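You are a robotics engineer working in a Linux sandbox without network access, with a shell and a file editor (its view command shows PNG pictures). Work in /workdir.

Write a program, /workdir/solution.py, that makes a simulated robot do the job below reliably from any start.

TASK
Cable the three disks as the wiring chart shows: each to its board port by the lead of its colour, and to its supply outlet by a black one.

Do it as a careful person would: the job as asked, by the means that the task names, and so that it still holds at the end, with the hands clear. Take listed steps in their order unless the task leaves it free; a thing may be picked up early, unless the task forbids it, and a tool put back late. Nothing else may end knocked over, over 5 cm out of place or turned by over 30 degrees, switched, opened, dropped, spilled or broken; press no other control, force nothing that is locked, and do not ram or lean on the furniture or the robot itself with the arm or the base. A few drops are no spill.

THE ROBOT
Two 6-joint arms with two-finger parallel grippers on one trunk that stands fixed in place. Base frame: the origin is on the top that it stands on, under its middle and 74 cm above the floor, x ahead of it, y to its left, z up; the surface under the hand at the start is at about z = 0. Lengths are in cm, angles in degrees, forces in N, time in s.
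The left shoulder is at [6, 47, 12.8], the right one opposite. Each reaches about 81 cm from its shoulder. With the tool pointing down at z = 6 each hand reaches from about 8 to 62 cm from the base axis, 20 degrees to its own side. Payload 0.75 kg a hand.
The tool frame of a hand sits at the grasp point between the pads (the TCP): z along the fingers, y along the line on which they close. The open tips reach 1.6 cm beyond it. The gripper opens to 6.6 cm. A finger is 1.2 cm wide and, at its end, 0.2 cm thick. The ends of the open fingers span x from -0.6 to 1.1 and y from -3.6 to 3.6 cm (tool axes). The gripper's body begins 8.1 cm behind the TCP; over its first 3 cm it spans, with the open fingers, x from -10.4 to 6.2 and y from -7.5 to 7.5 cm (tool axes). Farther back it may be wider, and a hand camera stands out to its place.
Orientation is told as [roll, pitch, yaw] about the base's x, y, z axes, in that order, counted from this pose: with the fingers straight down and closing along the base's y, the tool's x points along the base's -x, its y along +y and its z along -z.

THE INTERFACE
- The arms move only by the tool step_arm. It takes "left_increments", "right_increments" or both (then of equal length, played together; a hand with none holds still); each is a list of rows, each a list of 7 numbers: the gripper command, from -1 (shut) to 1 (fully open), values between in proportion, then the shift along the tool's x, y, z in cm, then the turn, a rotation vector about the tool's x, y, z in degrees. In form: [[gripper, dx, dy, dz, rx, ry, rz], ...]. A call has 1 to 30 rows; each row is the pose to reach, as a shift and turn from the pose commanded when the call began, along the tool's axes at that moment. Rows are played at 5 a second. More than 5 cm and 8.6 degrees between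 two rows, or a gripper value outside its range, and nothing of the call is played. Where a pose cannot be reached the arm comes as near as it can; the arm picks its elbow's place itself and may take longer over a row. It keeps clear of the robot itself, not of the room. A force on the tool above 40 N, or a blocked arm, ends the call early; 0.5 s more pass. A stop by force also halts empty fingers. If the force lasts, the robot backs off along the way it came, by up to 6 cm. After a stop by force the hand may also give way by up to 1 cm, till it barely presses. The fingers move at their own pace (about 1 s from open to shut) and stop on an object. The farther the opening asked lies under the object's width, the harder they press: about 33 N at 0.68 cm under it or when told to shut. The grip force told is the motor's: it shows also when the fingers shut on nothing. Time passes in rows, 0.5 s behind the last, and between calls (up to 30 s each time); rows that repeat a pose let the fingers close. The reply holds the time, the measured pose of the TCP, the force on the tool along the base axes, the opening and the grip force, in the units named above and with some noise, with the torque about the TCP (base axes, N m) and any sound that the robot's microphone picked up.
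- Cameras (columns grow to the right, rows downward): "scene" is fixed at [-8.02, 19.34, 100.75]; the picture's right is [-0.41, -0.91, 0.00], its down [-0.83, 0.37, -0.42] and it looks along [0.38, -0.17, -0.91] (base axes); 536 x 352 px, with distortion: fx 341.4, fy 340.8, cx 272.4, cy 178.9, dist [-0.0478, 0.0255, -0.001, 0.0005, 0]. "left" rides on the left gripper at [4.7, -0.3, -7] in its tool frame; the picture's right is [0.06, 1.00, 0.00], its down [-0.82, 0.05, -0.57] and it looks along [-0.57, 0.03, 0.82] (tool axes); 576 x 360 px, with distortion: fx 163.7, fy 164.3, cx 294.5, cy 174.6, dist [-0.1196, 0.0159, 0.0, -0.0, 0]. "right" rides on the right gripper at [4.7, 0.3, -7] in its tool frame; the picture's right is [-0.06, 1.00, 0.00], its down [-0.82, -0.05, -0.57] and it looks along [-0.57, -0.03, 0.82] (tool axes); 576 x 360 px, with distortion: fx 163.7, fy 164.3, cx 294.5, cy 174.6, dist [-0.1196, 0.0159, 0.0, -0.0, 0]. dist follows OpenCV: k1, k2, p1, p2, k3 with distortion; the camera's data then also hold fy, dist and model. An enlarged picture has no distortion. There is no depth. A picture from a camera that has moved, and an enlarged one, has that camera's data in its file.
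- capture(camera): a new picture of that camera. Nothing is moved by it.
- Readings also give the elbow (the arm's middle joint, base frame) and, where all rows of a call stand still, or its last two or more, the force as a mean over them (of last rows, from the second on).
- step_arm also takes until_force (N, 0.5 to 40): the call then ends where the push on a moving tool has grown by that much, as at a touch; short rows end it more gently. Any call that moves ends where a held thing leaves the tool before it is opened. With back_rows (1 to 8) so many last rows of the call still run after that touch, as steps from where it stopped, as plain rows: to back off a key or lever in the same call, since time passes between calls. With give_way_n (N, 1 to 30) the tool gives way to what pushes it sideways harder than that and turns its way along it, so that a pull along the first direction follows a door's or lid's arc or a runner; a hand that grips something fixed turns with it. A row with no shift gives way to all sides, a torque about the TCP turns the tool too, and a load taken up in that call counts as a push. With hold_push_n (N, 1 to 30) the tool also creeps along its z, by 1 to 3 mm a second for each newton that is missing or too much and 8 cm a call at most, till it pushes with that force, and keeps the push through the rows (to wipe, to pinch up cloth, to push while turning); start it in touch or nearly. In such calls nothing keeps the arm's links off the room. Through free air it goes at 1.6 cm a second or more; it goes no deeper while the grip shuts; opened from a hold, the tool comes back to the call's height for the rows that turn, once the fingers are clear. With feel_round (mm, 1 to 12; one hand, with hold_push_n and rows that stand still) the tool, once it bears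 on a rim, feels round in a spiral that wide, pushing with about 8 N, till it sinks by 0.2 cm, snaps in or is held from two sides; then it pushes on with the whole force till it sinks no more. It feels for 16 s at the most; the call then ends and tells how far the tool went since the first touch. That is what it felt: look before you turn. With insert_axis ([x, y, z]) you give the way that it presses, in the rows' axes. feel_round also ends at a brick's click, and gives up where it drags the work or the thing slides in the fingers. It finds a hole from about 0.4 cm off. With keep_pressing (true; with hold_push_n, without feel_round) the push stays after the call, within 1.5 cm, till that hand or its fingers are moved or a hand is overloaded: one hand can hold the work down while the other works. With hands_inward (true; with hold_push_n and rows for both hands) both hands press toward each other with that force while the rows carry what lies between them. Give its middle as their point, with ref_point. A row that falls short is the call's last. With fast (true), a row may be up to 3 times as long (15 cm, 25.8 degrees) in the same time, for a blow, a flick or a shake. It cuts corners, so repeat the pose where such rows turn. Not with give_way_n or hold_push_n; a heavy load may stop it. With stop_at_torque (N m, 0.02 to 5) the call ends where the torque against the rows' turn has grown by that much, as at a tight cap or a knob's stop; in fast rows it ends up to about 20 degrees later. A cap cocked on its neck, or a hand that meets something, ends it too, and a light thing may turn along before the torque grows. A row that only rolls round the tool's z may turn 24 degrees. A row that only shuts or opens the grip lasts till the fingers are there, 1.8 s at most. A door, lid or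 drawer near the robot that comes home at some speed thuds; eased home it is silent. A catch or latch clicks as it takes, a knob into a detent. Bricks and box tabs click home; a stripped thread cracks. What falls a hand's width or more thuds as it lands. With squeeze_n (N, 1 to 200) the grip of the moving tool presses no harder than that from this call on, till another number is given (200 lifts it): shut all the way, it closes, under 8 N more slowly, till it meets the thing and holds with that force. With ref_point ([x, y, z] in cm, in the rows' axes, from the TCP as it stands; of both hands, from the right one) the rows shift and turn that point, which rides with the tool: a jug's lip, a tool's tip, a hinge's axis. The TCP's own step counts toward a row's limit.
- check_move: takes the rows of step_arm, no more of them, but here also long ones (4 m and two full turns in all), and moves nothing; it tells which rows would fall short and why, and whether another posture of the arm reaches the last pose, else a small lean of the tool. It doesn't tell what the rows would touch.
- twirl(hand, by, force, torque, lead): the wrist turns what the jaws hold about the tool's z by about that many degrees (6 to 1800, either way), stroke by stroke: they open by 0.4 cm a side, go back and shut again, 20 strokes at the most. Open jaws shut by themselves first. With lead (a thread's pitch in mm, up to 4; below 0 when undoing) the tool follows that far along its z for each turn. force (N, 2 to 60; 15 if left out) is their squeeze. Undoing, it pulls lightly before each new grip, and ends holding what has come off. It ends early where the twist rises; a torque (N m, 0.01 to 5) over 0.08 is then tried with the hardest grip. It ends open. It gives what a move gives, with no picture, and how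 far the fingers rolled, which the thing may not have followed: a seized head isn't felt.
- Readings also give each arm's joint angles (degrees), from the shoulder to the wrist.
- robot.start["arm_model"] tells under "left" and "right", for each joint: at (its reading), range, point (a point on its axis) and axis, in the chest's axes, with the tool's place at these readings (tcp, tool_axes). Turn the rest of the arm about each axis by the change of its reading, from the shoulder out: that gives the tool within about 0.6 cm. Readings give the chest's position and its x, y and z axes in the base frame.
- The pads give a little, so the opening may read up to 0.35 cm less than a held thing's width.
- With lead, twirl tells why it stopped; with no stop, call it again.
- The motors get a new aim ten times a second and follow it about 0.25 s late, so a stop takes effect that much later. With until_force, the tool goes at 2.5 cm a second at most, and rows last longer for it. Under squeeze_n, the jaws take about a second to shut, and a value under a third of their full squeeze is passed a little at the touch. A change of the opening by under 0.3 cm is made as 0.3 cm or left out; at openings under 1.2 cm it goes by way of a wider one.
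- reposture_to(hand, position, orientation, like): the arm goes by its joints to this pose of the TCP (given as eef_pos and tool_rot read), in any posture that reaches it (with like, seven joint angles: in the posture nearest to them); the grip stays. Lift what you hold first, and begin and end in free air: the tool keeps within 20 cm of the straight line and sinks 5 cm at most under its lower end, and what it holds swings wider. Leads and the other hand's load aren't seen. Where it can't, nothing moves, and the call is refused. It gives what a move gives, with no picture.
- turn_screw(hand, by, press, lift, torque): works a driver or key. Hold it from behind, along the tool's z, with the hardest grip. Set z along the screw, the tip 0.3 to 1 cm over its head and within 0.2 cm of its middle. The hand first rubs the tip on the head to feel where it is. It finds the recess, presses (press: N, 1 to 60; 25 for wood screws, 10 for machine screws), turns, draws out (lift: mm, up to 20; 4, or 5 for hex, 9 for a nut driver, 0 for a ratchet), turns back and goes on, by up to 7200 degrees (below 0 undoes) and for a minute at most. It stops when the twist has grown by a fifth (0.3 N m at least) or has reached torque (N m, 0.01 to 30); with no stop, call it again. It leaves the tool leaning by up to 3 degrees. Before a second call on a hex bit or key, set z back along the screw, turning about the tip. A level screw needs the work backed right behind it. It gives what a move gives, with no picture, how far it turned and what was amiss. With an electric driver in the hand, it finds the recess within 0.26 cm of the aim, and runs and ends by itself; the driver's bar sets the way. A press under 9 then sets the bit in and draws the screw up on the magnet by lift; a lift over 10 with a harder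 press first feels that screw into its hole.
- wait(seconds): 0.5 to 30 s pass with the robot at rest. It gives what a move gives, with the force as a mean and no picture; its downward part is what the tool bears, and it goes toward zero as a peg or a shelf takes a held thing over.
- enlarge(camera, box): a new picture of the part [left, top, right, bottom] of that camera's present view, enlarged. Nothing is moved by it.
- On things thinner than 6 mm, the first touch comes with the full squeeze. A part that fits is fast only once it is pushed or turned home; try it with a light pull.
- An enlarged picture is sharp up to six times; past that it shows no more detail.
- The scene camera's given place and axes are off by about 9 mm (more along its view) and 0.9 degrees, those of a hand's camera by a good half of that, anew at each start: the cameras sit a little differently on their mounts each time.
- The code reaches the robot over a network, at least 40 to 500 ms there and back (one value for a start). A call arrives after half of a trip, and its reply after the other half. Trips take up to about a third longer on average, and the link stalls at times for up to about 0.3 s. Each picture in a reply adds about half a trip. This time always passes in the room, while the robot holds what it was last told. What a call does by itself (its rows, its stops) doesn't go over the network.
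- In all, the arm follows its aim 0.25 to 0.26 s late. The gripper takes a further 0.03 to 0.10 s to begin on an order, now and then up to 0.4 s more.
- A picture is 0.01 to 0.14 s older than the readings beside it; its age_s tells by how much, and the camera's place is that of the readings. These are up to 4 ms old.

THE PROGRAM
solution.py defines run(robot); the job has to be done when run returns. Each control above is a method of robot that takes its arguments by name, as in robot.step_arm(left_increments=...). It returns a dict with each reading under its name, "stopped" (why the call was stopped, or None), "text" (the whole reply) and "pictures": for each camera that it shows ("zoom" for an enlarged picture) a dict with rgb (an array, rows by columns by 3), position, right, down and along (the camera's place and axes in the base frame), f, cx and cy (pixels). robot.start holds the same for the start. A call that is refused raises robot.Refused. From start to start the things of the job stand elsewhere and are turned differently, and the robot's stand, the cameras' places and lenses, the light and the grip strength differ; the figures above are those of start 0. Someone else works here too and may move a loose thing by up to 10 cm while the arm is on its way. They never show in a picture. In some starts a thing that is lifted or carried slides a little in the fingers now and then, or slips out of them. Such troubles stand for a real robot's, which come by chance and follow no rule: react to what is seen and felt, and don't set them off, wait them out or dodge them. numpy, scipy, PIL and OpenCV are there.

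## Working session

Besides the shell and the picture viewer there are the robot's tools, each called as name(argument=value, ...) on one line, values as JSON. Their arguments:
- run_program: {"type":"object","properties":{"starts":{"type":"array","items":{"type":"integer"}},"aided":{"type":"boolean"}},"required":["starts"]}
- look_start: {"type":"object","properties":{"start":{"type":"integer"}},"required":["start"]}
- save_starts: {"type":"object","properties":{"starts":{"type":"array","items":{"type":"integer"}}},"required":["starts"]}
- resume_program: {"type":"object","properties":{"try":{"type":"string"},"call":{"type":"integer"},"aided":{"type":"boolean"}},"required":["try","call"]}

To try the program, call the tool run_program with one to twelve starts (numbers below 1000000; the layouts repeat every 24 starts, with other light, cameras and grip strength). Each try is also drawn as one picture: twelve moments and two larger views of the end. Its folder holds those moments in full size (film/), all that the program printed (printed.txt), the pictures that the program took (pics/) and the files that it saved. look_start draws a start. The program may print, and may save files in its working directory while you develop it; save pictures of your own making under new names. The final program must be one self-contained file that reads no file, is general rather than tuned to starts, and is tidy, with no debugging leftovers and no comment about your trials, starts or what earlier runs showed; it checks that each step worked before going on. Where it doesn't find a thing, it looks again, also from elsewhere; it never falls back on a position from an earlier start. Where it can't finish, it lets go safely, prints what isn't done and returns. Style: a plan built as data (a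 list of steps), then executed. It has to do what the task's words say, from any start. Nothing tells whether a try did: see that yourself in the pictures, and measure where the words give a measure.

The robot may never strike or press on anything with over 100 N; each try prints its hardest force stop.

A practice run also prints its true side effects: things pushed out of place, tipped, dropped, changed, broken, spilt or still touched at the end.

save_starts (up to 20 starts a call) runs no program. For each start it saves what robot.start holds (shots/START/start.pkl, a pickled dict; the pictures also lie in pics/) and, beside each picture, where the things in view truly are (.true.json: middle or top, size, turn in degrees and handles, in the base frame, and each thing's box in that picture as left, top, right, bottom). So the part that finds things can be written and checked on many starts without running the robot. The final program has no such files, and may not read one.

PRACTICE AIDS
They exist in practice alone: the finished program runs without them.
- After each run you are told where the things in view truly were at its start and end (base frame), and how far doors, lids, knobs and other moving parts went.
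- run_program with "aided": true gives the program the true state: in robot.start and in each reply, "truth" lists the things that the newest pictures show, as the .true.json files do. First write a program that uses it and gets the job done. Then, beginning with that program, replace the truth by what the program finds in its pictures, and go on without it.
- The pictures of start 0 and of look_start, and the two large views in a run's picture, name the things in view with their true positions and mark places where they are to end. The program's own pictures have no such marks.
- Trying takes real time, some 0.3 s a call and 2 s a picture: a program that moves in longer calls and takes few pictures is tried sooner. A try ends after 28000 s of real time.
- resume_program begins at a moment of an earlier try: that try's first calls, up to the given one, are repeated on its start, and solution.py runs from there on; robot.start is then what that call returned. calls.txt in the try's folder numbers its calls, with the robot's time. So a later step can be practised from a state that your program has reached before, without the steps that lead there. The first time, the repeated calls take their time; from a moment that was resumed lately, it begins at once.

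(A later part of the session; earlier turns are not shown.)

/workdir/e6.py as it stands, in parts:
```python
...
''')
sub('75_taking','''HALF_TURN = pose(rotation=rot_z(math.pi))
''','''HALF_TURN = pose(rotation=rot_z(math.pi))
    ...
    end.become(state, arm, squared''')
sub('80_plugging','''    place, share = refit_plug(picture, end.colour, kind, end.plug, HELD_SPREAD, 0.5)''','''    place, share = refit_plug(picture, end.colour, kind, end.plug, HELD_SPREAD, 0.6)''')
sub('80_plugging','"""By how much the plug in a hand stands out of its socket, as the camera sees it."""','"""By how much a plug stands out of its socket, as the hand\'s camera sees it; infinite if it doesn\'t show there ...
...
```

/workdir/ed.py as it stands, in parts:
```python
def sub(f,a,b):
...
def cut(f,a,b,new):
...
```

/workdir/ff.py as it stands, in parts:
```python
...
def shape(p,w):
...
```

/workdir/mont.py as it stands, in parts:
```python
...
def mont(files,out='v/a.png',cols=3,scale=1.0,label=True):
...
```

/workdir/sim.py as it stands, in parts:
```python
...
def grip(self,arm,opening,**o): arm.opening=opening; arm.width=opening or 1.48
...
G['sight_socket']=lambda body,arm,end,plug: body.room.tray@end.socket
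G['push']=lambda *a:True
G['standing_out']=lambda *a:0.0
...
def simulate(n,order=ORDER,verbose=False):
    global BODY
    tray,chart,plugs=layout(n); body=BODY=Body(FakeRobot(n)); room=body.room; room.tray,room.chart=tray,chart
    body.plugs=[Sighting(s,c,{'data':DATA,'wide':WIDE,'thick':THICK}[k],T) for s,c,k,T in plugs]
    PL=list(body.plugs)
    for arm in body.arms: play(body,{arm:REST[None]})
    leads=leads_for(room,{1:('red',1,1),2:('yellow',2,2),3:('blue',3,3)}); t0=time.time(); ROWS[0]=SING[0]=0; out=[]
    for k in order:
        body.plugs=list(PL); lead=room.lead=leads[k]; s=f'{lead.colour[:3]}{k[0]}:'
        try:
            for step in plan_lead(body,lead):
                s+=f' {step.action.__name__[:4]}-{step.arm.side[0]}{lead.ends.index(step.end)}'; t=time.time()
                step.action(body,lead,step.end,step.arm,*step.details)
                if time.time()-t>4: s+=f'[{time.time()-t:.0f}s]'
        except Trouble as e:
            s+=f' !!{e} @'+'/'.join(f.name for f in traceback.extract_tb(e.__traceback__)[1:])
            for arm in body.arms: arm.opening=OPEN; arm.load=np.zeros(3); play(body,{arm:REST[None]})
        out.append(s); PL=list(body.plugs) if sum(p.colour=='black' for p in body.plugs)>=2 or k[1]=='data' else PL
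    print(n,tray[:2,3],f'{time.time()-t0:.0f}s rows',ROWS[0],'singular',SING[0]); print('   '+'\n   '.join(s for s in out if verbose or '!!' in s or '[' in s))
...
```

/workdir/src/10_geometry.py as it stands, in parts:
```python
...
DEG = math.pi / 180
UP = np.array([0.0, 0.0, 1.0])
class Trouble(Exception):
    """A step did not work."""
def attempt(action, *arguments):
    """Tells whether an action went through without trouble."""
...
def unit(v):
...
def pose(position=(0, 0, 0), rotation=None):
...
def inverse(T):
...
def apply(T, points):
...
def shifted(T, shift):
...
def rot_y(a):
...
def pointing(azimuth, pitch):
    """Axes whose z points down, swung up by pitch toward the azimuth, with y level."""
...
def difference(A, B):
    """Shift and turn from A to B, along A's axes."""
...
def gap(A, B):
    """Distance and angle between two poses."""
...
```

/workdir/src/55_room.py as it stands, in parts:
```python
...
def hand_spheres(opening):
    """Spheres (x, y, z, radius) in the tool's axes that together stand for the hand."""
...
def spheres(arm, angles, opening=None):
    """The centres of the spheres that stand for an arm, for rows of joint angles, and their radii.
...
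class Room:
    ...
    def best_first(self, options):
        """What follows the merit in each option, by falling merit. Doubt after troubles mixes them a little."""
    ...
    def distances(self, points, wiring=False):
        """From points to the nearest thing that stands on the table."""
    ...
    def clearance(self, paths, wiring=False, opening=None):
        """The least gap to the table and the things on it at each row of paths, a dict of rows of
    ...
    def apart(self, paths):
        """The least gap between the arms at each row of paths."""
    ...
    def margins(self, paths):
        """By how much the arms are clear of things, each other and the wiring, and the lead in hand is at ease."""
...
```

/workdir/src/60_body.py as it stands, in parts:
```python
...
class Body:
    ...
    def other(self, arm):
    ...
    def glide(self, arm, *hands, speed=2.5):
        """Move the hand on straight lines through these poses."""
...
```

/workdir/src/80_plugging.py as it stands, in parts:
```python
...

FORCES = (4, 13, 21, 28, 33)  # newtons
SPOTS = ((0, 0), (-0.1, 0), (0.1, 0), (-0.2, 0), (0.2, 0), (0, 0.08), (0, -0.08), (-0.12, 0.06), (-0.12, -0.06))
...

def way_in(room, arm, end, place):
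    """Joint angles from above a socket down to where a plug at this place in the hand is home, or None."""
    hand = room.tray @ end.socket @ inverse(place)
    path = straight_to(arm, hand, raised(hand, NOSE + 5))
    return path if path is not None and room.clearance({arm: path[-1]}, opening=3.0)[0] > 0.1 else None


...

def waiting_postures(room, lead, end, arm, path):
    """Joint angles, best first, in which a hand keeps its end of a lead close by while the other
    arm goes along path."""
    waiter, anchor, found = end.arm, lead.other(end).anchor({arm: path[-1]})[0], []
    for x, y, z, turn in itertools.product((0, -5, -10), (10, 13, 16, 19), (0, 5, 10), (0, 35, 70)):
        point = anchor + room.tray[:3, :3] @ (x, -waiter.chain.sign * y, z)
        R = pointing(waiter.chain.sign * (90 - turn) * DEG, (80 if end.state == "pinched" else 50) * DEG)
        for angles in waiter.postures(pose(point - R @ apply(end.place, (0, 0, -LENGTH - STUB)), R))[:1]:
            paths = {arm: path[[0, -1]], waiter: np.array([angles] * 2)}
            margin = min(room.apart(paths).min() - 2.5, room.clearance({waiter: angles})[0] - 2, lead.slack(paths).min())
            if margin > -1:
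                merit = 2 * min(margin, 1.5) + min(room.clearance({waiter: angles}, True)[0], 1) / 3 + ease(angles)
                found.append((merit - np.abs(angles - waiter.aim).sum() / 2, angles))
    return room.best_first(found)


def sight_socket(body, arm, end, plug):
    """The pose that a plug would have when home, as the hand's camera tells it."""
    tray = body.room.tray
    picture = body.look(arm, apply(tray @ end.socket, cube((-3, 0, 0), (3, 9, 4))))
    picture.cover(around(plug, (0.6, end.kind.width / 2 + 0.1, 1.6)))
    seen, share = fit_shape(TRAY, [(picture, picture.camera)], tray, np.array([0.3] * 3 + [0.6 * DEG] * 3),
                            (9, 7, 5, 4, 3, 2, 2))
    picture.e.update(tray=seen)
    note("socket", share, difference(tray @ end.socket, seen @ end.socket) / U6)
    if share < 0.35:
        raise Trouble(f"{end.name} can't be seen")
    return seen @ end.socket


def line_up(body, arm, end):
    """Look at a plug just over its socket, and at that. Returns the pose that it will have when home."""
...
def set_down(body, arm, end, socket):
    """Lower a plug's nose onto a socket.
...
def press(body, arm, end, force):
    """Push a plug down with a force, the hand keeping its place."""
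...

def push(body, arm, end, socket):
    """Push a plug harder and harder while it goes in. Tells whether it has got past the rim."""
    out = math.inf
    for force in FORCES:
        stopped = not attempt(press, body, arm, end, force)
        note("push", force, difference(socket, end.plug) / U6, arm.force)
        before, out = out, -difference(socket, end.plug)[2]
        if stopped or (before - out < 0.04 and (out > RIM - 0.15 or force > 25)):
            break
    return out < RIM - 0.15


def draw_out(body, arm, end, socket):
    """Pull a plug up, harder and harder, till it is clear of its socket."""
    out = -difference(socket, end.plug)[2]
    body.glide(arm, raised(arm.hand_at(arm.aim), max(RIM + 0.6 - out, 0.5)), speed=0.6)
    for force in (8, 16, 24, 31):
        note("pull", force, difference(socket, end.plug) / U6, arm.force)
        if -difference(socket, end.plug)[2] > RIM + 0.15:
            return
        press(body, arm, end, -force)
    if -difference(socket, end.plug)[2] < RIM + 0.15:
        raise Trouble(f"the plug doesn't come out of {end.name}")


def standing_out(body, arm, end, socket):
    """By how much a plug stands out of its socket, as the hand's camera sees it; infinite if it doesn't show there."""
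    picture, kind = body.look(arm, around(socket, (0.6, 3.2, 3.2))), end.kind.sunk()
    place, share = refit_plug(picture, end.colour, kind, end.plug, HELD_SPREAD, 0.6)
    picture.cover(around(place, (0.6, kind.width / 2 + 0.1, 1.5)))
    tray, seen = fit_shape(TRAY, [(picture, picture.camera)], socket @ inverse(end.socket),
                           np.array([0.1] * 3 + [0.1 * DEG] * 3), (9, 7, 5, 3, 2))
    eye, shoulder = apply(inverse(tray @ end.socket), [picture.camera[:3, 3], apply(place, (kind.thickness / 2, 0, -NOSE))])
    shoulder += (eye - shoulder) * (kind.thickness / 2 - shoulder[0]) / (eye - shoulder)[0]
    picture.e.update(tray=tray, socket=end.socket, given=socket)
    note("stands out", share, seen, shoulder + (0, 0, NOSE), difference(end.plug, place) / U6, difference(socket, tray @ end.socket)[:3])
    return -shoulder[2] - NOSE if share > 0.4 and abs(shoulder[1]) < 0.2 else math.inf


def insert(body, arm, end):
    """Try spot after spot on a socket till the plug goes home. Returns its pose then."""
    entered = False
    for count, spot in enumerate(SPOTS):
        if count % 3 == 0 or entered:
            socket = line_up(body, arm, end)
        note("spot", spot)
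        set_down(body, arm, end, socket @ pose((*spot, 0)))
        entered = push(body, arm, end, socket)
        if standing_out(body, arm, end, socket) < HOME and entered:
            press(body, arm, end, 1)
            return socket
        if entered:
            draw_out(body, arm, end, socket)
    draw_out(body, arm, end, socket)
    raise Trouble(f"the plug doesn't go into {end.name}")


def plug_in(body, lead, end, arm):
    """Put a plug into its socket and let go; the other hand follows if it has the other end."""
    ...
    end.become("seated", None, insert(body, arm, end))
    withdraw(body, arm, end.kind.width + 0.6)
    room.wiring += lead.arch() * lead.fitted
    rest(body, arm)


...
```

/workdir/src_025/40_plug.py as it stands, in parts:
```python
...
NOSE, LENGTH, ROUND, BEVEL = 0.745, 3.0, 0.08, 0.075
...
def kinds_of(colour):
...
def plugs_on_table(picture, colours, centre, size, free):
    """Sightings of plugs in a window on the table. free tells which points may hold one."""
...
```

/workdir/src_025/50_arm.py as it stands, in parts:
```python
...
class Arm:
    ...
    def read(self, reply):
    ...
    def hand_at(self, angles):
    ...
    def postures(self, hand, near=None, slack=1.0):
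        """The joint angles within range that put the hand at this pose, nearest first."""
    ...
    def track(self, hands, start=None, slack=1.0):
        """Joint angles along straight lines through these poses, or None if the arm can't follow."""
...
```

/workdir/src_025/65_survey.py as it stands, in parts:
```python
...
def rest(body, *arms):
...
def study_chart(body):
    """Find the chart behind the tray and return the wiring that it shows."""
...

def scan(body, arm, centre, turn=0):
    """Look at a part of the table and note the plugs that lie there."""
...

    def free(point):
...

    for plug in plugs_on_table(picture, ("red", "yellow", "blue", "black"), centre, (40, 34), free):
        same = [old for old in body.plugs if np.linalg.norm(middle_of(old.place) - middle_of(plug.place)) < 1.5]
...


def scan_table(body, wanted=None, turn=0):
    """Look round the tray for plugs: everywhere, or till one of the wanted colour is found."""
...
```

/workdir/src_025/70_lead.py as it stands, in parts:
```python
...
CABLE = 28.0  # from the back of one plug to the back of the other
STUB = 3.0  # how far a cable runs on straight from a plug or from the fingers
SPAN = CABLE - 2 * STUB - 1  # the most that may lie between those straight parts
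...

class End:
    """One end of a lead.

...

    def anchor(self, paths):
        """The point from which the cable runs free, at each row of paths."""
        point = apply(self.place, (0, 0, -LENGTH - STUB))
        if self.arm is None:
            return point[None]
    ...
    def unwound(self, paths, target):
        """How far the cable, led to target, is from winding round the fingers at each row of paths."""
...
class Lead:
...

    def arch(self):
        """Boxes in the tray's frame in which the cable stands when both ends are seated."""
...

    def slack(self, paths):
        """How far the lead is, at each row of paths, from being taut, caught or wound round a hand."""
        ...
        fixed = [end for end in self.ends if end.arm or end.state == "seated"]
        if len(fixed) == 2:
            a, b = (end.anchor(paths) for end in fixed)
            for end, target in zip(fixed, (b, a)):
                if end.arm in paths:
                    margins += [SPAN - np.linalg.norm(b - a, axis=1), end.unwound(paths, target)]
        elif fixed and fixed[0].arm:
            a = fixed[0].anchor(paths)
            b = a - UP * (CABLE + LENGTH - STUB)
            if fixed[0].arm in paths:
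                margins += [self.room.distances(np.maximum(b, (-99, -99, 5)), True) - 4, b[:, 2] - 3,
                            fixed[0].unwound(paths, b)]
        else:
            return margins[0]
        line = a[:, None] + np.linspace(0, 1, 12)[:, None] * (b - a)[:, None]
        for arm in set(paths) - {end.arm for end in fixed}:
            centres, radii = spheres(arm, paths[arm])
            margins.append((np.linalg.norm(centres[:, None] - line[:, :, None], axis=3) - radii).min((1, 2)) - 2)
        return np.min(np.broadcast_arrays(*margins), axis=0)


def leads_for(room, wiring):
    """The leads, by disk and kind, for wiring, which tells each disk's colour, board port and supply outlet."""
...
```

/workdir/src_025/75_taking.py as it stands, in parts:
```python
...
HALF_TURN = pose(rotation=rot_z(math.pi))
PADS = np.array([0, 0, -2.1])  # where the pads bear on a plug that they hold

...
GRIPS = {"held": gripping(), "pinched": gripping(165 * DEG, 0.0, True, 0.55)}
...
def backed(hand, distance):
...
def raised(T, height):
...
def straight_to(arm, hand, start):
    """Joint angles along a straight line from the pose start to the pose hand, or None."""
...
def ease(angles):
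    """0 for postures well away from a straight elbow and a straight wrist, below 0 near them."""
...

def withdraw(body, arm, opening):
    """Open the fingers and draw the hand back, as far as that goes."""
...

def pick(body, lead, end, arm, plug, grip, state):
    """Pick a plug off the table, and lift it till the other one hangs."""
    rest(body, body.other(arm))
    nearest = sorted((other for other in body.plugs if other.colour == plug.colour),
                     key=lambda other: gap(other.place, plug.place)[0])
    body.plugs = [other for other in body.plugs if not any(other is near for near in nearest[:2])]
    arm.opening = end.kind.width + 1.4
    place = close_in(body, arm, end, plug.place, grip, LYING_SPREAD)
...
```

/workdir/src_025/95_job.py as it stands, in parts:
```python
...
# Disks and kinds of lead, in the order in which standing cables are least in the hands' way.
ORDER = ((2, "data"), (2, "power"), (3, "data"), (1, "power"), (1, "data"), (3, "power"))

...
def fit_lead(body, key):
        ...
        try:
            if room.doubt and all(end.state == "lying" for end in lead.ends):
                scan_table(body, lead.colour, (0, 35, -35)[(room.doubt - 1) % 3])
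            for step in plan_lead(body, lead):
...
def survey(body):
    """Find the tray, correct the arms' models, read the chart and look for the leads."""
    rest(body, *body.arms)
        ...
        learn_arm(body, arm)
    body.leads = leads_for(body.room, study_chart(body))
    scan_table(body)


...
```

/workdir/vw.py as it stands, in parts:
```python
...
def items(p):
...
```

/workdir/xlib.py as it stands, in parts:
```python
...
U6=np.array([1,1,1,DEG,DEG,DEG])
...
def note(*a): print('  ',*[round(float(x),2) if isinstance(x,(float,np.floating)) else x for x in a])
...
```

View /workdir/runs/029_start12/film.png

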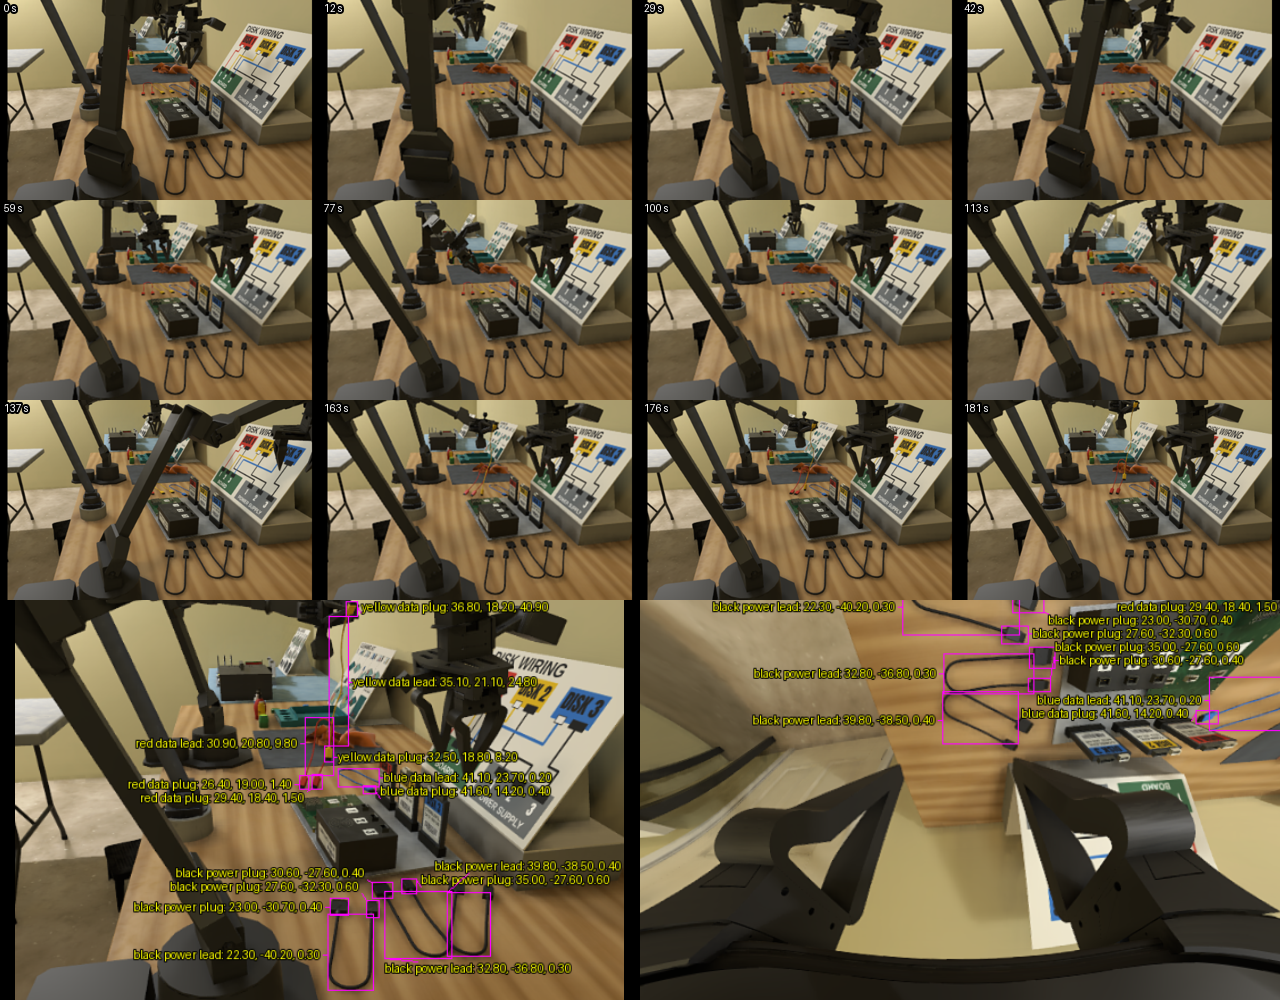

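```bash
cd /workdir && python3 -c "
import cv2
from mont import mont
ims=[]
for d in ('12','36','60'):
    for f in ('09','10','11'):
        import glob
        g=sorted(glob.glob(f'runs/029_start{d}/film/{f}_*'))[0]; im=cv2.imread(g); h,w=im.shape[:2]
        ims.append(cv2.resize(im[0:int(h*.6),int(w*.4):int(w*.65)],None,fx=400/(h*.6)*1.3,fy=400/(h*.6)*1.3,interpolation=cv2.INTER_CUBIC))
print(h,w)
mont(ims[:3]+ims[3:6],cols=6)"
```

```text
400 640
```

View /workdir/v/a.png

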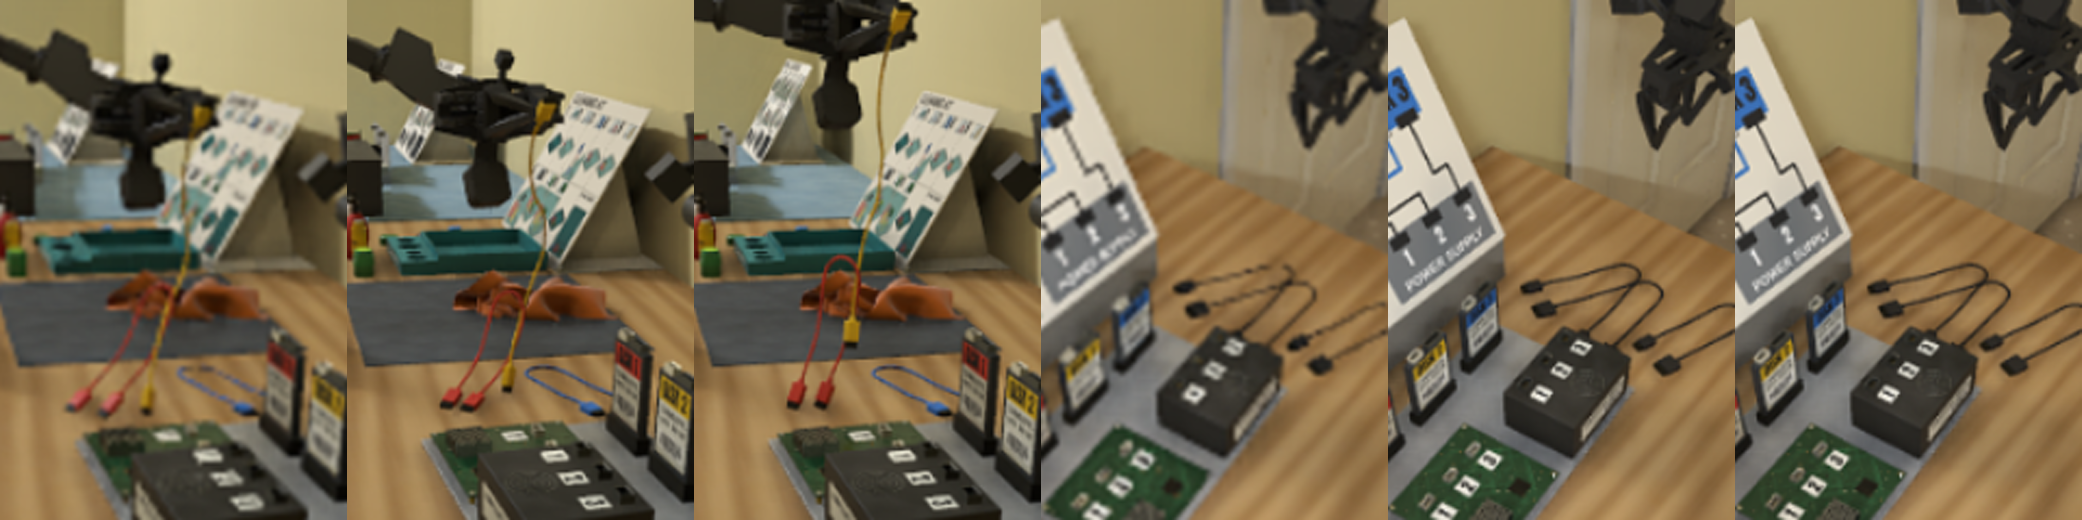

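```bash
cd /workdir && cat dev.py | head -60; cat ed.py; cat > t28.py <<'E'
from dev import *
def curve(a,ta,b,tb,n=15):
    t=np.linspace(0,1,n)[:,None]; 
    def pts(k): return (1-t)**3*a+3*(1-t)**2*t*(a+k*ta)+3*(1-t)*t*t*(b+k*tb)+t**3*b
    lo,hi=0,40
    for _ in range(20):
        k=(lo+hi)/2
        if np.linalg.norm(np.diff(pts(k),axis=0),axis=1).sum()>CABLE: hi=k
        else: lo=k
    return pts(k),k
leads=leads_for(None,{1:('red',1,1),2:('yellow',2,2),3:('blue',3,3)})
C={}
for key,l in leads.items():
    a,b=(apply(e.socket,(0,0,-LENGTH)) for e in l.ends); C[key],k=curve(a,UP,b,UP,40); print(key,round(k,1),C[key][:,2].max().round(1),np.linalg.norm(a-b).round(1))
S=hand_spheres(2.2)
M={}
for key,l in leads.items():
    for j,e in enumerate(l.ends):
        H=e.socket@GRIPS['held']; P=apply(H,S[:,:3])
        row=[]
        for k2 in leads:
            d=(np.linalg.norm(P[:,None]-C[k2],axis=2)-S[:,3:]).min()
            # height of cable above the hand parts that are over/under it
            flat=np.linalg.norm(P[:,None,:2]-C[k2][:,:2],axis=2)-S[:,3:]<0.8
            over=np.where(flat,C[k2][None,:,2]-(P[:,2]-S[:,3])[:,None],-9).max()
            M[key,j,k2]=(d,over); row.append(f'{d:5.1f}/{over:4.1f}')
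        print(key,j,' '.join(row))
print(list(leads))
res=[]
for o in itertools.permutations(leads):
    c=0
    for i,k in enumerate(o):
        for k2 in o[:i]:
            for j in (0,1):
                d,over=M[k,j,k2]; c+=max(1.5-d,0)+max(over+1,0)**2/6*(j==0)
    res.append((round(c,1),o))
for r in sorted(res)[:12]: print(r)
E
python3 t28.py
```

```text
import glob,pickle,json,sys,time
exec(''.join(open(f).read() for f in sorted(glob.glob('/workdir/src/[0-9][0-9]_*.py'))))
from mont import mont
np.set_printoptions(precision=2,suppress=True,linewidth=200)
def campose(c): return pose(c['position'],Rotation.from_matrix(np.array([c['right'],c['down'],c['along']]).T).as_matrix())
def readpose(o,side): return pose(o[side+'_eef_pos'],Rotation.from_euler('xyz',o[side+'_tool_rot'],degrees=True).as_matrix()@np.diag([-1.,1,-1]))
def loadpic(f):
    c=json.load(open(f[:-4]+'.json')); c['rgb']=cv2.imread(f)[...,::-1].copy(); return Picture(c,campose(c))
def overlay(pic,items,k=1.0,gamma=0.6):
    im=cv2.resize(((pic.rgb[...,::-1]/255.)**gamma*255).astype(np.uint8),None,fx=k,fy=k,interpolation=cv2.INTER_CUBIC)
    for j,(shape,place) in enumerate(items):
        for u,v in ((shape.marks(pic,place,3)[1]+0.5)*k-0.5).round().astype(int): im[v,u]=[(255,0,255),(255,255,0),(0,255,0)][j%3]
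    return im
class FakeRobot:
    def __init__(s,n): s.start=pickle.load(open(f'/workdir/shots/{n%24}/start.pkl','rb'))
def load_survey(d,n):
    o=pickle.load(open(d+'/survey.pkl','rb')); body=Body(FakeRobot(n)); body.room.tray=o['tray']; pics=[]
    for a in body.arms:
        m=o['arms'][a.side]; a.offsets,a.bend,a.mount,a.given_mount=m['offsets'],m['bend'],m['mount'],m['given']
    for e in o['log']:
        a=getattr(body,e['side']); p=Picture(e['data'],a.truly(e['reading'],e['joints'])@a.mount); p.tag=e['tag']; p.side=e['side']; p.e=e
        p.covered=np.unpackbits(e['covered'])[:p.covered.size].reshape(p.covered.shape); pics.append(p)
    return o,body,pics
def covshow(im,p):
    k=im.shape[0]/p.covered.shape[0]; c,_=cv2.findContours(p.covered.copy(),cv2.RETR_LIST,cv2.CHAIN_APPROX_SIMPLE); cv2.drawContours(im,[(x*k).astype(np.int32) for x in c],-1,(255,255,0),1); return im
def load_log(d,n,name='log.pkl'):
    o=pickle.load(open(d+'/'+name,'rb')); body=Body(FakeRobot(n)); body.room.tray=o['tray']; pics=[]
    for a in body.arms:
        m=o['arms'][a.side]; a.offsets,a.bend,a.mount,a.given_mount=m['offsets'],m['bend'],m['mount'],m['given']
    for e in o['log']:
        e['data'].setdefault('rgb',cv2.imdecode(e['data']['png'],1) if 'png' in e['data'] else None); p=Picture(e['data'],e['camera']); p.tag=e['tag']; p.side=e['side']; p.e=e
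        p.covered=np.unpackbits(e['covered'])[:p.covered.size].reshape(p.covered.shape); pics.append(p)
    return o,body,pics
def lab(im,t): cv2.putText(im,str(t),(3,14),0,0.5,(255,0,255),1); return im
def sub(f,a,b):
    f='/workdir/src/'+f+'.py' if not f.endswith('.py') else f
    s=open(f).read(); assert s.count(a)>=1,(f,a); open(f,'w').write(s.replace(a,b))
def cut(f,a,b,new):
    f='/workdir/src/'+f+'.py' if not f.endswith('.py') else f
    s=open(f).read(); i=s.index(a); j=s.index(b,i+1) if b else len(s); open(f,'w').write(s[:i]+new+s[j:])
(1, 'data') 15.3 22.0 12.9
(1, 'power') 11.7 21.2 17.9
(2, 'data') 14.4 21.4 14.4
(2, 'power') 14.1 23.1 13.9
(3, 'data') 12.0 19.8 17.9
(3, 'power') 15.3 23.9 11.8
(1, 'data') 0   0.7/ 0.7   1.4/-9.0   0.5/ 0.4   8.2/-9.0   4.9/-9.0  17.3/-9.0
(1, 'data') 1   1.2/-9.0   9.3/-9.0   2.5/-9.0  14.5/-9.0   6.4/-9.0  18.9/-9.0
(1, 'power') 0   0.4/ 8.0  -0.3/ 7.0   0.0/ 5.0   5.7/-9.0   2.7/-3.3  14.2/-9.0
(1, 'power') 1  13.2/-9.0   1.2/ 7.0  10.0/-9.0   2.5/-9.0   6.1/-9.0   6.1/-9.0
(2, 'data') 0   3.1/-9.0  -0.0/ 7.4   0.6/ 8.2   0.1/ 4.7  -0.2/ 3.2   7.0/-9.0
(2, 'data') 1   2.5/-9.0   6.2/-9.0   1.2/ 9.7  10.2/-9.0   2.6/-9.0  14.5/-9.0
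(2, 'power') 0   6.3/-9.0   0.1/ 6.3   0.5/ 0.4  -0.4/ 9.2  -0.4/ 5.8   3.9/-9.0
(2, 'power') 1  16.8/-9.0   2.7/-9.0  12.6/-9.0   1.2/ 8.2   9.4/-9.0   2.5/-9.0
(3, 'data') 0  13.6/-9.0  -0.1/ 2.2   5.7/-9.0  -0.7/ 8.1   0.7/ 6.5  -0.3/ 9.0
(3, 'data') 1   6.0/-9.0   3.4/-9.0   2.5/-9.0   6.2/-9.0   1.2/ 8.5  10.2/-9.0
(3, 'power') 0  16.8/-9.0   1.9/-2.5   8.2/-9.0  -0.5/ 4.3   1.4/-9.0  -1.0/10.0
(3, 'power') 1  20.7/-9.0   6.6/-9.0  15.9/-9.0   2.6/-9.0  11.8/-9.0   1.2/-9.0
[(1, 'data'), (1, 'power'), (2, 'data'), (2, 'power'), (3, 'data'), (3, 'power')]
(np.float64(20.0), ((2, 'data'), (3, 'data'), (3, 'power'), (2, 'power'), (1, 'power'), (1, 'data')))
(np.float64(24.7), ((3, 'data'), (2, 'data'), (3, 'power'), (2, 'power'), (1, 'power'), (1, 'data')))
(np.float64(24.7), ((3, 'data'), (3, 'power'), (2, 'data'), (2, 'power'), (1, 'power'), (1, 'data')))
(np.float64(26.7), ((2, 'data'), (3, 'data'), (2, 'power'), (1, 'power'), (1, 'data'), (3, 'power')))
(np.float64(26.7), ((2, 'data'), (3, 'data'), (2, 'power'), (1, 'power'), (3, 'power'), (1, 'data')))
(np.float64(26.7), ((2, 'data'), (3, 'data'), (2, 'power'), (3, 'power'), (1, 'power'), (1, 'data')))
(np.float64(30.2), ((2, 'data'), (3, 'data'), (1, 'power'), (1, 'data'), (3, 'power'), (2, 'power')))
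(np.float64(30.2), ((2, 'data'), (3, 'data'), (1, 'power'), (3, 'power'), (1, 'data'), (2, 'power')))
(np.float64(30.2), ((2, 'data'), (3, 'data'), (1, 'power'), (3, 'power'), (2, 'power'), (1, 'data')))
(np.float64(30.2), ((2, 'data'), (3, 'data'), (3, 'power'), (1, 'power'), (1, 'data'), (2, 'power')))
(np.float64(30.2), ((2, 'data'), (3, 'data'), (3, 'power'), (1, 'power'), (2, 'power'), (1, 'data')))
(np.float64(30.2), ((3, 'data'), (3, 'power'), (2, 'power'), (2, 'data'), (1, 'power'), (1, 'data')))
```

```bash
cd /workdir && grep -h -B1 INSPECT runs/025_*/printed.txt | grep -v '^--' | cut -c1-150 | paste - - | awk '{print $3,$4,"|",$(NF-6),$(NF-5),$(NF-4),$(NF-3),$(NF-2),$(NF-1),$NF}' | head -50; grep -h SOUND runs/025_*/printed.txt | cut -c1-140 | sort | uniq -c | sort -rn | awk '{$1="";$NF="";print}' | sort | uniq -c
```

```text
0.42 0.87 | data socket of disk 2 92 inf
0.93 0.85 | data socket of disk 2 93 -0.08
1.0 0.84 | -0.14] INSPECT supply outlet 2 94 -0.06
0.95 0.71 | ] INSPECT supply outlet 2 95 -0.05
1.0 0.83 | power socket of disk 2 96 0.18
1.0 0.83 | power socket of disk 2 97 0.19
0.29 0.81 | power socket of disk 2 94 inf
0.95 0.85 | power socket of disk 2 95 inf
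1.0 0.66 | -0.12] INSPECT board port 2 77 0.04
1.0 0.58 | -0.13] INSPECT board port 2 78 0.1
0.78 0.72 | data socket of disk 2 79 0.4
1.0 0.67 | data socket of disk 2 80 0.15
1.0 0.84 | -0.14] INSPECT supply outlet 2 81 -0.03
0.91 0.73 | -0.19] INSPECT supply outlet 2 82 0.0
1.0 0.61 | power socket of disk 2 83 0.16
1.0 0.6 | power socket of disk 2 84 0.16
1.0 0.51 | -0.04] INSPECT board port 2 62 0.05
1.0 0.61 | -0.04] INSPECT board port 2 63 0.1
0.95 0.8 | data socket of disk 2 64 0.06
1.0 0.8 | data socket of disk 2 65 0.19
0.95 0.79 | -0.14] INSPECT supply outlet 2 66 0.08
0.95 0.74 | -0.22] INSPECT supply outlet 2 67 0.15
1.0 0.8 | power socket of disk 2 68 0.17
1.0 0.75 | power socket of disk 2 69 inf
0.95 0.61 | -0.14] INSPECT board port 2 98 -0.33
1.0 0.49 | -0.12] INSPECT board port 2 99 0.14
0.98 0.93 | data socket of disk 2 100 0.25
0.95 0.67 | data socket of disk 2 101 inf
0.98 0.63 | -0.08] INSPECT board port 2 83 -0.05
1.0 0.58 | -0.07] INSPECT board port 2 84 0.05
0.63 0.34 | data socket of disk 2 85 inf
0.9 0.63 | data socket of disk 2 86 inf
0.98 0.83 | -0.21] INSPECT supply outlet 2 87 0.08
0.82 0.73 | -0.13] INSPECT supply outlet 2 88 0.11
0.94 0.74 | power socket of disk 2 89 0.08
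0.71 0.7 | power socket of disk 2 90 inf
1.0 0.64 | -0.16] INSPECT board port 2 107 -0.04
1.0 0.55 | -0.08] INSPECT board port 2 108 -0.0
0.82 0.89 | data socket of disk 2 109 0.14
0.95 0.54 | data socket of disk 2 110 inf
0.98 0.81 | -0.19] INSPECT supply outlet 2 111 -0.04
      2  SOUND ['heard: pop'] 
     23  SOUND ['heard: snap'] 
      4  SOUND ['heard: thud'] 
      2  SOUND ['heard: thud, thud'] 
```

```bash
cd /workdir && cp -r src src_029 && cat > e7.py <<'E'
from ed import *
# ---- cable model
sub('70_lead','''class End:
''','''def curve(a, from_a, b, from_b):
    """Points along a cable that leaves a and b in these directions, for rows of each."""
    t = np.linspace(0, 1, 15)[:, None, None]
    straight = (1 - t) ** 2 * (1 + 2 * t) * a + t ** 2 * (3 - 2 * t) * b
    bulge, size = 3 * t * (1 - t) * ((1 - t) * from_a + t * from_b), np.array([14.0])
    for _ in range(4):
        length = np.linalg.norm(np.diff(straight + size[:, None] * bulge, axis=0), axis=2).sum(0)
        size = np.clip(size + 0.9 * (CABLE - length), 0, 20)
    return (straight + size[:, None] * bulge).transpose(1, 0, 2)


def passing(arm, angles, cable):
    """The gap between an arm and a cable, for rows of joint angles and of points along the cable."""
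    centres, radii = spheres(arm, angles)
    return (np.linalg.norm(centres[:, None] - cable[:, :, None], axis=3) - radii).min((1, 2))


class End:
''')
sub('70_lead','''    def anchor(self, paths):
        """The point from which the cable runs free, at each row of paths."""
        point = apply(self.place, (0, 0, -LENGTH - STUB))
''','''    def anchor(self, paths, stub=STUB):
        """The point from which the cable runs free, at each row of paths."""
        point = apply(self.place, (0, 0, -LENGTH - stub))
''')
cut('70_lead','    def arch(self):','    def slack(','''    def cable(self, paths):
        """Points along the cable at each row of paths, while both ends are held or seated."""
        (a, b), (a1, b1) = ([end.anchor(paths, stub) for end in self.ends] for stub in (0, 1))
        return curve(a, a1 - a, b, b1 - b)

    def arch(self):
        """Boxes in the tray's frame in which the cable stands when both ends are seated."""
        points = apply(inverse(self.room.tray), self.cable({})[0, 3:-3:2])
        return [(x - 2.2, x + 2.2, y - 2.2, y + 2.2, 0, max(z + 2, 20)) for x, y, z in points]

''')
cut('70_lead','        if len(fixed) == 2:','def leads_for','''        if len(fixed) == 2:
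            a, b, cable = *(end.anchor(paths) for end in fixed), self.cable(paths)
            for end, target in zip(fixed, (b, a)):
                if end.arm in paths:
                    margins += [SPAN - np.linalg.norm(b - a, axis=1), end.unwound(paths, target)]
        elif fixed and fixed[0].arm:
            a = fixed[0].anchor(paths)
            b = a - UP * (CABLE + LENGTH - STUB)
            cable = np.linspace(a, b, 12, axis=1)
            if fixed[0].arm in paths:
                margins += [self.room.distances(np.maximum(b, (-99, -99, 5)), True) - 4, b[:, 2] - 3,
                            fixed[0].unwound(paths, b)]
        else:
            return margins[0]
        margins += [passing(arm, paths[arm], cable) - 3 for arm in set(paths) - {end.arm for end in fixed}]
        return np.min(np.broadcast_arrays(*margins), axis=0)


''')
# ---- withdraw, lift
cut('75_taking','def withdraw(','def pick(','''def withdraw(body, arm, opening, back=6, up=3):
    """Open the fingers and draw the hand back and then up, as far as that goes."""
    body.grip(arm, opening)
    arm.load, hand = np.zeros(3), arm.hand_at(arm.aim)
    ways = [[backed(hand, far * back), raised(backed(hand, far * back), high * up)]
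            for far in (1, 0.7, 0.4, 0.2) for high in (1, 0.6, 0.3, 0)]
    body.glide(arm, *next((way for way in ways if arm.track(way, slack=0.3) is not None), ways[0]), speed=2.0)


def carry(body, arm, choices):
    """Move a hand on straight lines through the first of these lists of poses that is in reach and free."""
    for hands in choices:
        path = arm.track(hands, slack=0.5)
        if path is not None and len(path) > 3:
            clear = body.room.clearance({arm: path}, True)[3:]
            if (clear > min(clear[0] - 0.3, 1.5)).all():
                body.glide(arm, *hands)
                return True
    return False


def lift(body, end):
    """Raise a plug till the other end just leaves the table, and swing it there, so that a lead
    that lies across this one slides off. Then raise it some more."""
    arm, tray = end.arm, body.room.tray
    plug = arm.hand_at(arm.aim) @ end.place
    inward = unit((arm.chain.shoulder - plug[:3, 3]) * (1, 1, 0))
    rises = ([raised(plug, 4), pose(plug[:3, 3] + part * (inward * shift + UP * (CABLE + 1.6 + 4.5 * math.sin(tilt * DEG))),
                                   plug[:3, :3] @ rot_y(part * tilt * DEG))]
             for part, shift, tilt in itertools.product((1, 0.75, 0.5, 0.3, 0.16), (0, 8, -8, 16), (50, 25, 0)))
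    if not carry(body, arm, ([T @ inverse(end.place) for T in rise] for rise in rises)):
        raise Trouble(f"the {arm.side} arm can't lift the lead")
    top, side = arm.hand_at(arm.aim), np.sign(apply(inverse(tray), plug[:3, 3])[1])
    for x, y, z in SWINGS:
        carry(body, arm, ([shifted(top, tray[:3, :3] @ (part * x, part * side * y, z))] for part in (1, 0.7, 0.4, 0)))


''')
sub('75_taking','''PADS = np''','''# Shifts of a lifted plug along the tray's depth, away from the tray's middle, and upward.
SWINGS = ((12, 0, 0), (-12, 0, 0), (12, 0, 0), (-12, 0, 0), (0, 0, 1), (0, 17, 2), (11, 17, 2), (-11, 17, 2), (0, 15, 2), (0, 12, 7))
PADS = np''')
cut('75_taking','    nearest = sorted(','    arm.opening = end.kind.width + 1.4','')
# ---- plugging
cut('80_plugging','FORCES =','SPOTS','FORCES = (4, 13, 21, 28, 34, 40)  # newtons\n')
cut('80_plugging','RIM =','\n\ndef way_in','RIM = 0.56  # a plug on a socket\'s rim stands out by about this much\n')
sub('80_plugging','''    path = straight_to(arm, hand, raised(hand, NOSE + 5))
''','''    paths = (straight_to(arm, hand, raised(hand, height)) for height in (13, 9, 5.7))
    path = next((path for path in paths if path is not None), None)
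''')
cut('80_plugging','def waiting_postures','def sight_socket','''def waiting_postures(room, lead, end, arm, path):
    """Joint angles, best first, in which a hand keeps its end of a lead close by while the other
    arm goes along path, so that the cable stays off that arm's fingers."""
    waiter, anchor, found = end.arm, lead.other(end).anchor({arm: path[-1]})[0], []
    for x, y, z, turn in itertools.product((2, -2, -6, -10), (10, 13, 16), (2, 7, 12), (0, 35, 70)):
        point = anchor + room.tray[:3, :3] @ (x, -waiter.chain.sign * y, z)
        R = pointing(waiter.chain.sign * (90 - turn) * DEG, (80 if end.state == "pinched" else 50) * DEG)
        for angles in waiter.postures(pose(point - R @ apply(end.place, (0, 0, -LENGTH - STUB)), R))[:1]:
            paths = {arm: path[[0, -1]], waiter: np.array([angles] * 2)}
            margin = min(room.apart(paths).min() - 2.5, room.clearance({waiter: angles})[0] - 2, lead.slack(paths).min())
            if margin > -1:
                loose = min(room.clearance({waiter: angles}, True)[0], 1) + min(passing(arm, paths[arm], lead.cable(paths)[:, 4:-4]).min(), 3)
                merit = 2 * min(margin, 1.5) + loose / 1.5 + ease(angles)
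                found.append((merit - np.abs(angles - waiter.aim).sum() / 3, angles))
    return room.best_first(found)


''')
cut('80_plugging','def push(','def draw_out','''def push(body, arm, end, socket):
    """Push a plug harder and harder. Tells whether it has snapped home."""
    snaps = body.heard["snap"]
    set_down(body, arm, end, socket)
    for force in FORCES:
        stopped = not attempt(press, body, arm, end, force)
        note("push", force, difference(socket, end.plug) / U6, arm.force)
        if stopped or body.heard["snap"] > snaps:
            break
    return body.heard["snap"] > snaps


''')
cut('80_plugging','def insert(','def plug_in','''def insert(body, arm, end):
    """Try spot after spot on a socket till the plug snaps home. Returns its pose then."""
    for spot in SPOTS:
        socket = line_up(body, arm, end)
        note("spot", spot)
        if push(body, arm, end, socket @ pose((*spot, 0))):
            press(body, arm, end, 1)
            return socket
        draw_out(body, arm, end, socket)
    raise Trouble(f"the plug doesn't go into {end.name}")


''')
sub('80_plugging','''    withdraw(body, arm, end.kind.width + 0.6)
''','''    withdraw(body, arm, end.kind.width + 0.6, *((4, 11) if end is lead.ends[0] else (8, 3)))
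''')
sub('80_plugging','< 0.2 else math.inf','< 0.2 else math.inf')
# ---- scan per lead
cut('65_survey','def scan_table(',None,'''def scan_table(body, colour, turn):
    """Look round the tray till both plugs of a lead of this colour are found."""
    body.plugs = []
    for arm in body.arms if colour != "black" else body.arms[::-1]:
        rest(body, body.other(arm))
        for x, y in ((-2, 28), (-18, 14), (22, 25)):
            scan(body, arm, colour, apply(body.room.tray, (x, -arm.chain.sign * y, 0)) * (1, 1, 0), turn)
            if len(body.plugs) > 1 and {plug.kind for plug in body.plugs} == set(kinds_of(colour)):
                return
        if body.plugs:
            return


''')
sub('65_survey','def scan(body, arm, centre, turn=0):','def scan(body, arm, colour, centre, turn):')
sub('65_survey','plugs_on_table(picture, ("red", "yellow", "blue", "black"), centre','plugs_on_table(picture, [colour], centre')
sub('95_job','''            if room.doubt and all(end.state == "lying" for end in lead.ends):
                scan_table(body, lead.colour, (0, 35, -35)[(room.doubt - 1) % 3])''','''            if all(end.state == "lying" for end in lead.ends):
                scan_table(body, lead.colour, (0, 0, 35, -35)[room.doubt % 4])''')
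sub('95_job','''study_chart(body))
    scan_table(body)
''','''study_chart(body))
''')
sub('95_job','"""Find the tray, correct the arms\' models, read the chart and look for the leads."""','"""Find the tray, correct the arms\' models and read the chart."""')
sub('95_job','ORDER = ((2, "data"), (2, "power"), (3, "data"), (1, "power"), (1, "data"), (3, "power"))','ORDER = ((2, "data"), (3, "data"), (3, "power"), (2, "power"), (1, "power"), (1, "data"))')
E
python3 e7.py && sed -i "s/G\['push'\]=lambda \*a:True/G['push']=lambda b,a,e,s:set_down(b,a,e,s) or True/" sim.py && python3 - <<'E'
s=open('/workdir/sim.py').read()
s=s.replace("        out.append(s); PL=list(body.plugs) if sum(p.colour=='black' for p in body.plugs)>=2 or k[1]=='data' else PL","        out.append(s)")
s=s.replace("                step.action(body,lead,step.end,step.arm,*step.details)\n","                if step.action is pick: near=sorted((o for o in PL if o.colour==lead.colour),key=lambda o:gap(o.place,step.details[0].place)[0])[:2]; PL=[o for o in PL if not any(o is k for k in near)]\n                step.action(body,lead,step.end,step.arm,*step.details)\n")
open('/workdir/sim.py','w').write(s)
E
export OMP_NUM_THREADS=1; (timeout 550 python3 sim.py "(5,8,9,10)" v > s1.txt 2>&1 &) ; timeout 550 python3 sim.py "(11,12,14,16,21)" v > s2.txt 2>&1; cat s1.txt s2.txt
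```

```text
5 [23.01 -6.41] 38s rows 2977 singular 49
   yel2: pick-l1 take-r0 plug-r0 plug-l1
   blu3: pick-l1 take-r0 plug-r0 plug-l1
   bla3: pick-r1 hand-l1 take-r0 plug-r0 hand-r1 plug-r1
   bla2: pick-r0 hand-l0 take-r1 plug-r1 hand-r0 plug-r0
   bla1: !!there is no way to fit it @plan_lead
   red1: pick-l0 take-r1[5s] plug-l0 plug-r1
8 [27.61 -5.89] 38s rows 2952 singular 44
   yel2: pick-l1 take-r0 plug-r0 plug-l1
   blu3: pick-l1 take-r0 plug-r0 plug-l1
   bla3: pick-r1 hand-l1 take-r0 plug-r0 hand-r1 plug-r1
   bla2: pick-r1 hand-l1 take-r0 plug-r0 hand-r1[6s] plug-r1
   bla1: !!there is no way to fit it @plan_lead
   red1: pick-l0 take-r1 plug-l0[5s] plug-r1
9 [29.4 -0.8] 35s rows 2903 singular 46
   yel2: pick-l0 take-r1 plug-l0 plug-r1
   blu3: pick-l1 take-r0[4s] plug-r0 plug-l1
   bla3: pick-r1 hand-l1 take-r0 plug-r0 hand-r1 plug-r1
   bla2: pick-r1 take-l0 plug-l0 plug-r1
   bla1: !!there is no way to fit it @plan_lead
   red1: pick-l1 hand-r1 take-l0 plug-l0 hand-l1 plug-l1
10 [32.59 -4.7 ] 34s rows 3161 singular 62
   yel2: pick-l1 take-r0 plug-r0 plug-l1
   blu3: pick-l1 take-r0 plug-r0 plug-l1
   bla3: pick-r1 hand-l1 take-r0 plug-r0 hand-r1 plug-r1
   bla2: pick-r1 hand-l1 take-r0 plug-r0 hand-r1 plug-r1
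   bla1: !!there is no way to fit it @plan_lead
   red1: pick-l0 take-r1 plug-l0 plug-r1
11 [28.49 -0.32] 44s rows 2964 singular 57
   yel2: pick-l1 take-r0 plug-r0 plug-l1
   blu3: pick-l1 take-r0[5s] plug-r0 plug-l1
   bla3: pick-r1 hand-l1 take-r0 plug-r0 hand-r1 plug-r1
   bla2: pick-r1 take-l0 plug-l0[7s] plug-r1
   bla1: !!there is no way to fit it @plan_lead
   red1: pick-l1 hand-r1 take-l0 plug-l0 hand-l1 plug-l1
12 [33.52 -6.96] 30s rows 2780 singular 43
   yel2: pick-l1 take-r0 plug-r0 plug-l1
   blu3: pick-l1 take-r0 plug-r0 plug-l1
   bla3: pick-r1 hand-l1 take-r0 plug-r0 hand-r1 plug-r1
   bla2: pick-r1 hand-l1 take-r0 plug-r0 hand-r1 plug-r1
   bla1: !!there is no way to fit it @plan_lead
   red1: pick-l0 take-r1 plug-l0 plug-r1
14 [28.43  0.17] 32s rows 3072 singular 41
   yel2: pick-l0 take-r1 plug-l0 plug-r1
   blu3: pick-l1 take-r0[4s] plug-r0 plug-l1
   bla3: pick-r1 hand-l1 take-r0 plug-r0 hand-r1[4s] plug-r1
   bla2: pick-r1 take-l0 plug-l0 plug-r1
   bla1: !!there is no way to fit it @plan_lead
   red1: pick-l1 hand-r1 take-l0 plug-l0 hand-l1 plug-l1
16 [ 28.24 -26.62] 40s rows 3638 singular 70
   yel2: pick-l0 take-r1 let_-l0 hand-l1 take-r0 plug-r0 hand-r1 plug-r1
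   blu3: pick-l0 take-r1 let_-l0 hand-l1 take-r0 plug-r0 hand-r1 plug-r1
   bla3: pick-r1 hand-l1 take-r0 plug-r0 hand-r1 plug-r1
   bla2: pick-r1 hand-l1 take-r0 plug-r0 hand-r1 plug-r1
   bla1: !!there is no way to fit it @plan_lead
   red1: pick-r1 hand-l1 take-r0 plug-r0 hand-r1 plug-r1
21 [26.35 -6.33] 32s rows 2769 singular 27
   yel2: pick-l1 take-r0 plug-r0 plug-l1
   blu3: pick-l1 take-r0 plug-r0 plug-l1
   bla3: pick-r1 hand-l1 take-r0 plug-r0 hand-r1 plug-r1
   bla2: pick-r1 hand-l1 take-r0 plug-r0 hand-r1[6s] plug-r1
   bla1: !!there is no way to fit it @plan_lead
   red1: pick-l0 take-r1 plug-l0 plug-r1
```

```bash
cd /workdir && tail -25 sim.py && python3 - <<'E'
import pickle,numpy as np
D=pickle.load(open('/workdir/layouts.pkl','rb'))
for n,(t,c,p) in D.items(): print(n,[(x[1][:3]+x[2][0],np.round(x[3][:2,3]).tolist()) for x in p if x[1]=='black'])
E
```

```text
def layout(n):
    f='layouts.pkl'; D=pickle.load(open(f,'rb')) if glob.glob(f) else {}
    return D[n]
def simulate(n,order=ORDER,verbose=False):
    global BODY
    tray,chart,plugs=layout(n); body=BODY=Body(FakeRobot(n)); room=body.room; room.tray,room.chart=tray,chart
    body.plugs=[Sighting(s,c,{'data':DATA,'wide':WIDE,'thick':THICK}[k],T) for s,c,k,T in plugs]
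    PL=list(body.plugs)
    for arm in body.arms: play(body,{arm:REST[None]})
    leads=leads_for(room,{1:('red',1,1),2:('yellow',2,2),3:('blue',3,3)}); t0=time.time(); ROWS[0]=SING[0]=0; out=[]
    for k in order:
        body.plugs=list(PL); lead=room.lead=leads[k]; s=f'{lead.colour[:3]}{k[0]}:'
        try:
            for step in plan_lead(body,lead):
                s+=f' {step.action.__name__[:4]}-{step.arm.side[0]}{lead.ends.index(step.end)}'; t=time.time()
                if step.action is pick: near=sorted((o for o in PL if o.colour==lead.colour),key=lambda o:gap(o.place,step.details[0].place)[0])[:2]; PL=[o for o in PL if not any(o is k for k in near)]
                step.action(body,lead,step.end,step.arm,*step.details)
                if time.time()-t>4: s+=f'[{time.time()-t:.0f}s]'
        except Trouble as e:
            s+=f' !!{e} @'+'/'.join(f.name for f in traceback.extract_tb(e.__traceback__)[1:])
            for arm in body.arms: arm.opening=OPEN; arm.load=np.zeros(3); play(body,{arm:REST[None]})
        out.append(s)
    print(n,tray[:2,3],f'{time.time()-t0:.0f}s rows',ROWS[0],'singular',SING[0]); print('   '+'\n   '.join(s for s in out if verbose or '!!' in s or '[' in s))
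if __name__=='__main__':
    for n in eval(sys.argv[1]): simulate(n,verbose=len(sys.argv)>2)
5 [('blaw', [2.0, -19.0]), ('blaw', [20.0, -28.0]), ('blat', [25.0, -29.0]), ('blaw', [32.0, -26.0])]
8 [('blaw', [19.0, -29.0]), ('blat', [24.0, -29.0]), ('blaw', [31.0, -26.0]), ('blat', [36.0, -25.0])]
9 [('blaw', [7.0, -8.0]), ('blat', [11.0, -8.0]), ('blaw', [26.0, -22.0]), ('blat', [31.0, -24.0])]
10 [('blaw', [10.0, -18.0]), ('blat', [15.0, -19.0]), ('blaw', [24.0, -26.0]), ('blat', [29.0, -26.0])]
11 [('blaw', [20.0, -24.0]), ('blat', [25.0, -24.0]), ('blaw', [30.0, -23.0]), ('blat', [35.0, -23.0])]
12 [('blaw', [23.0, -29.0]), ('blat', [28.0, -31.0]), ('blaw', [31.0, -26.0]), ('blat', [35.0, -26.0])]
14 [('blaw', [12.0, -17.0]), ('blat', [16.0, -19.0]), ('blaw', [26.0, -25.0]), ('blat', [30.0, -25.0])]
16 [('blaw', [22.0, -49.0]), ('blat', [26.0, -50.0]), ('blaw', [32.0, -48.0]), ('blat', [36.0, -48.0])]
21 [('blaw', [21.0, -27.0]), ('blat', [26.0, -26.0]), ('blaw', [32.0, -30.0]), ('blat', [36.0, -31.0])]
```

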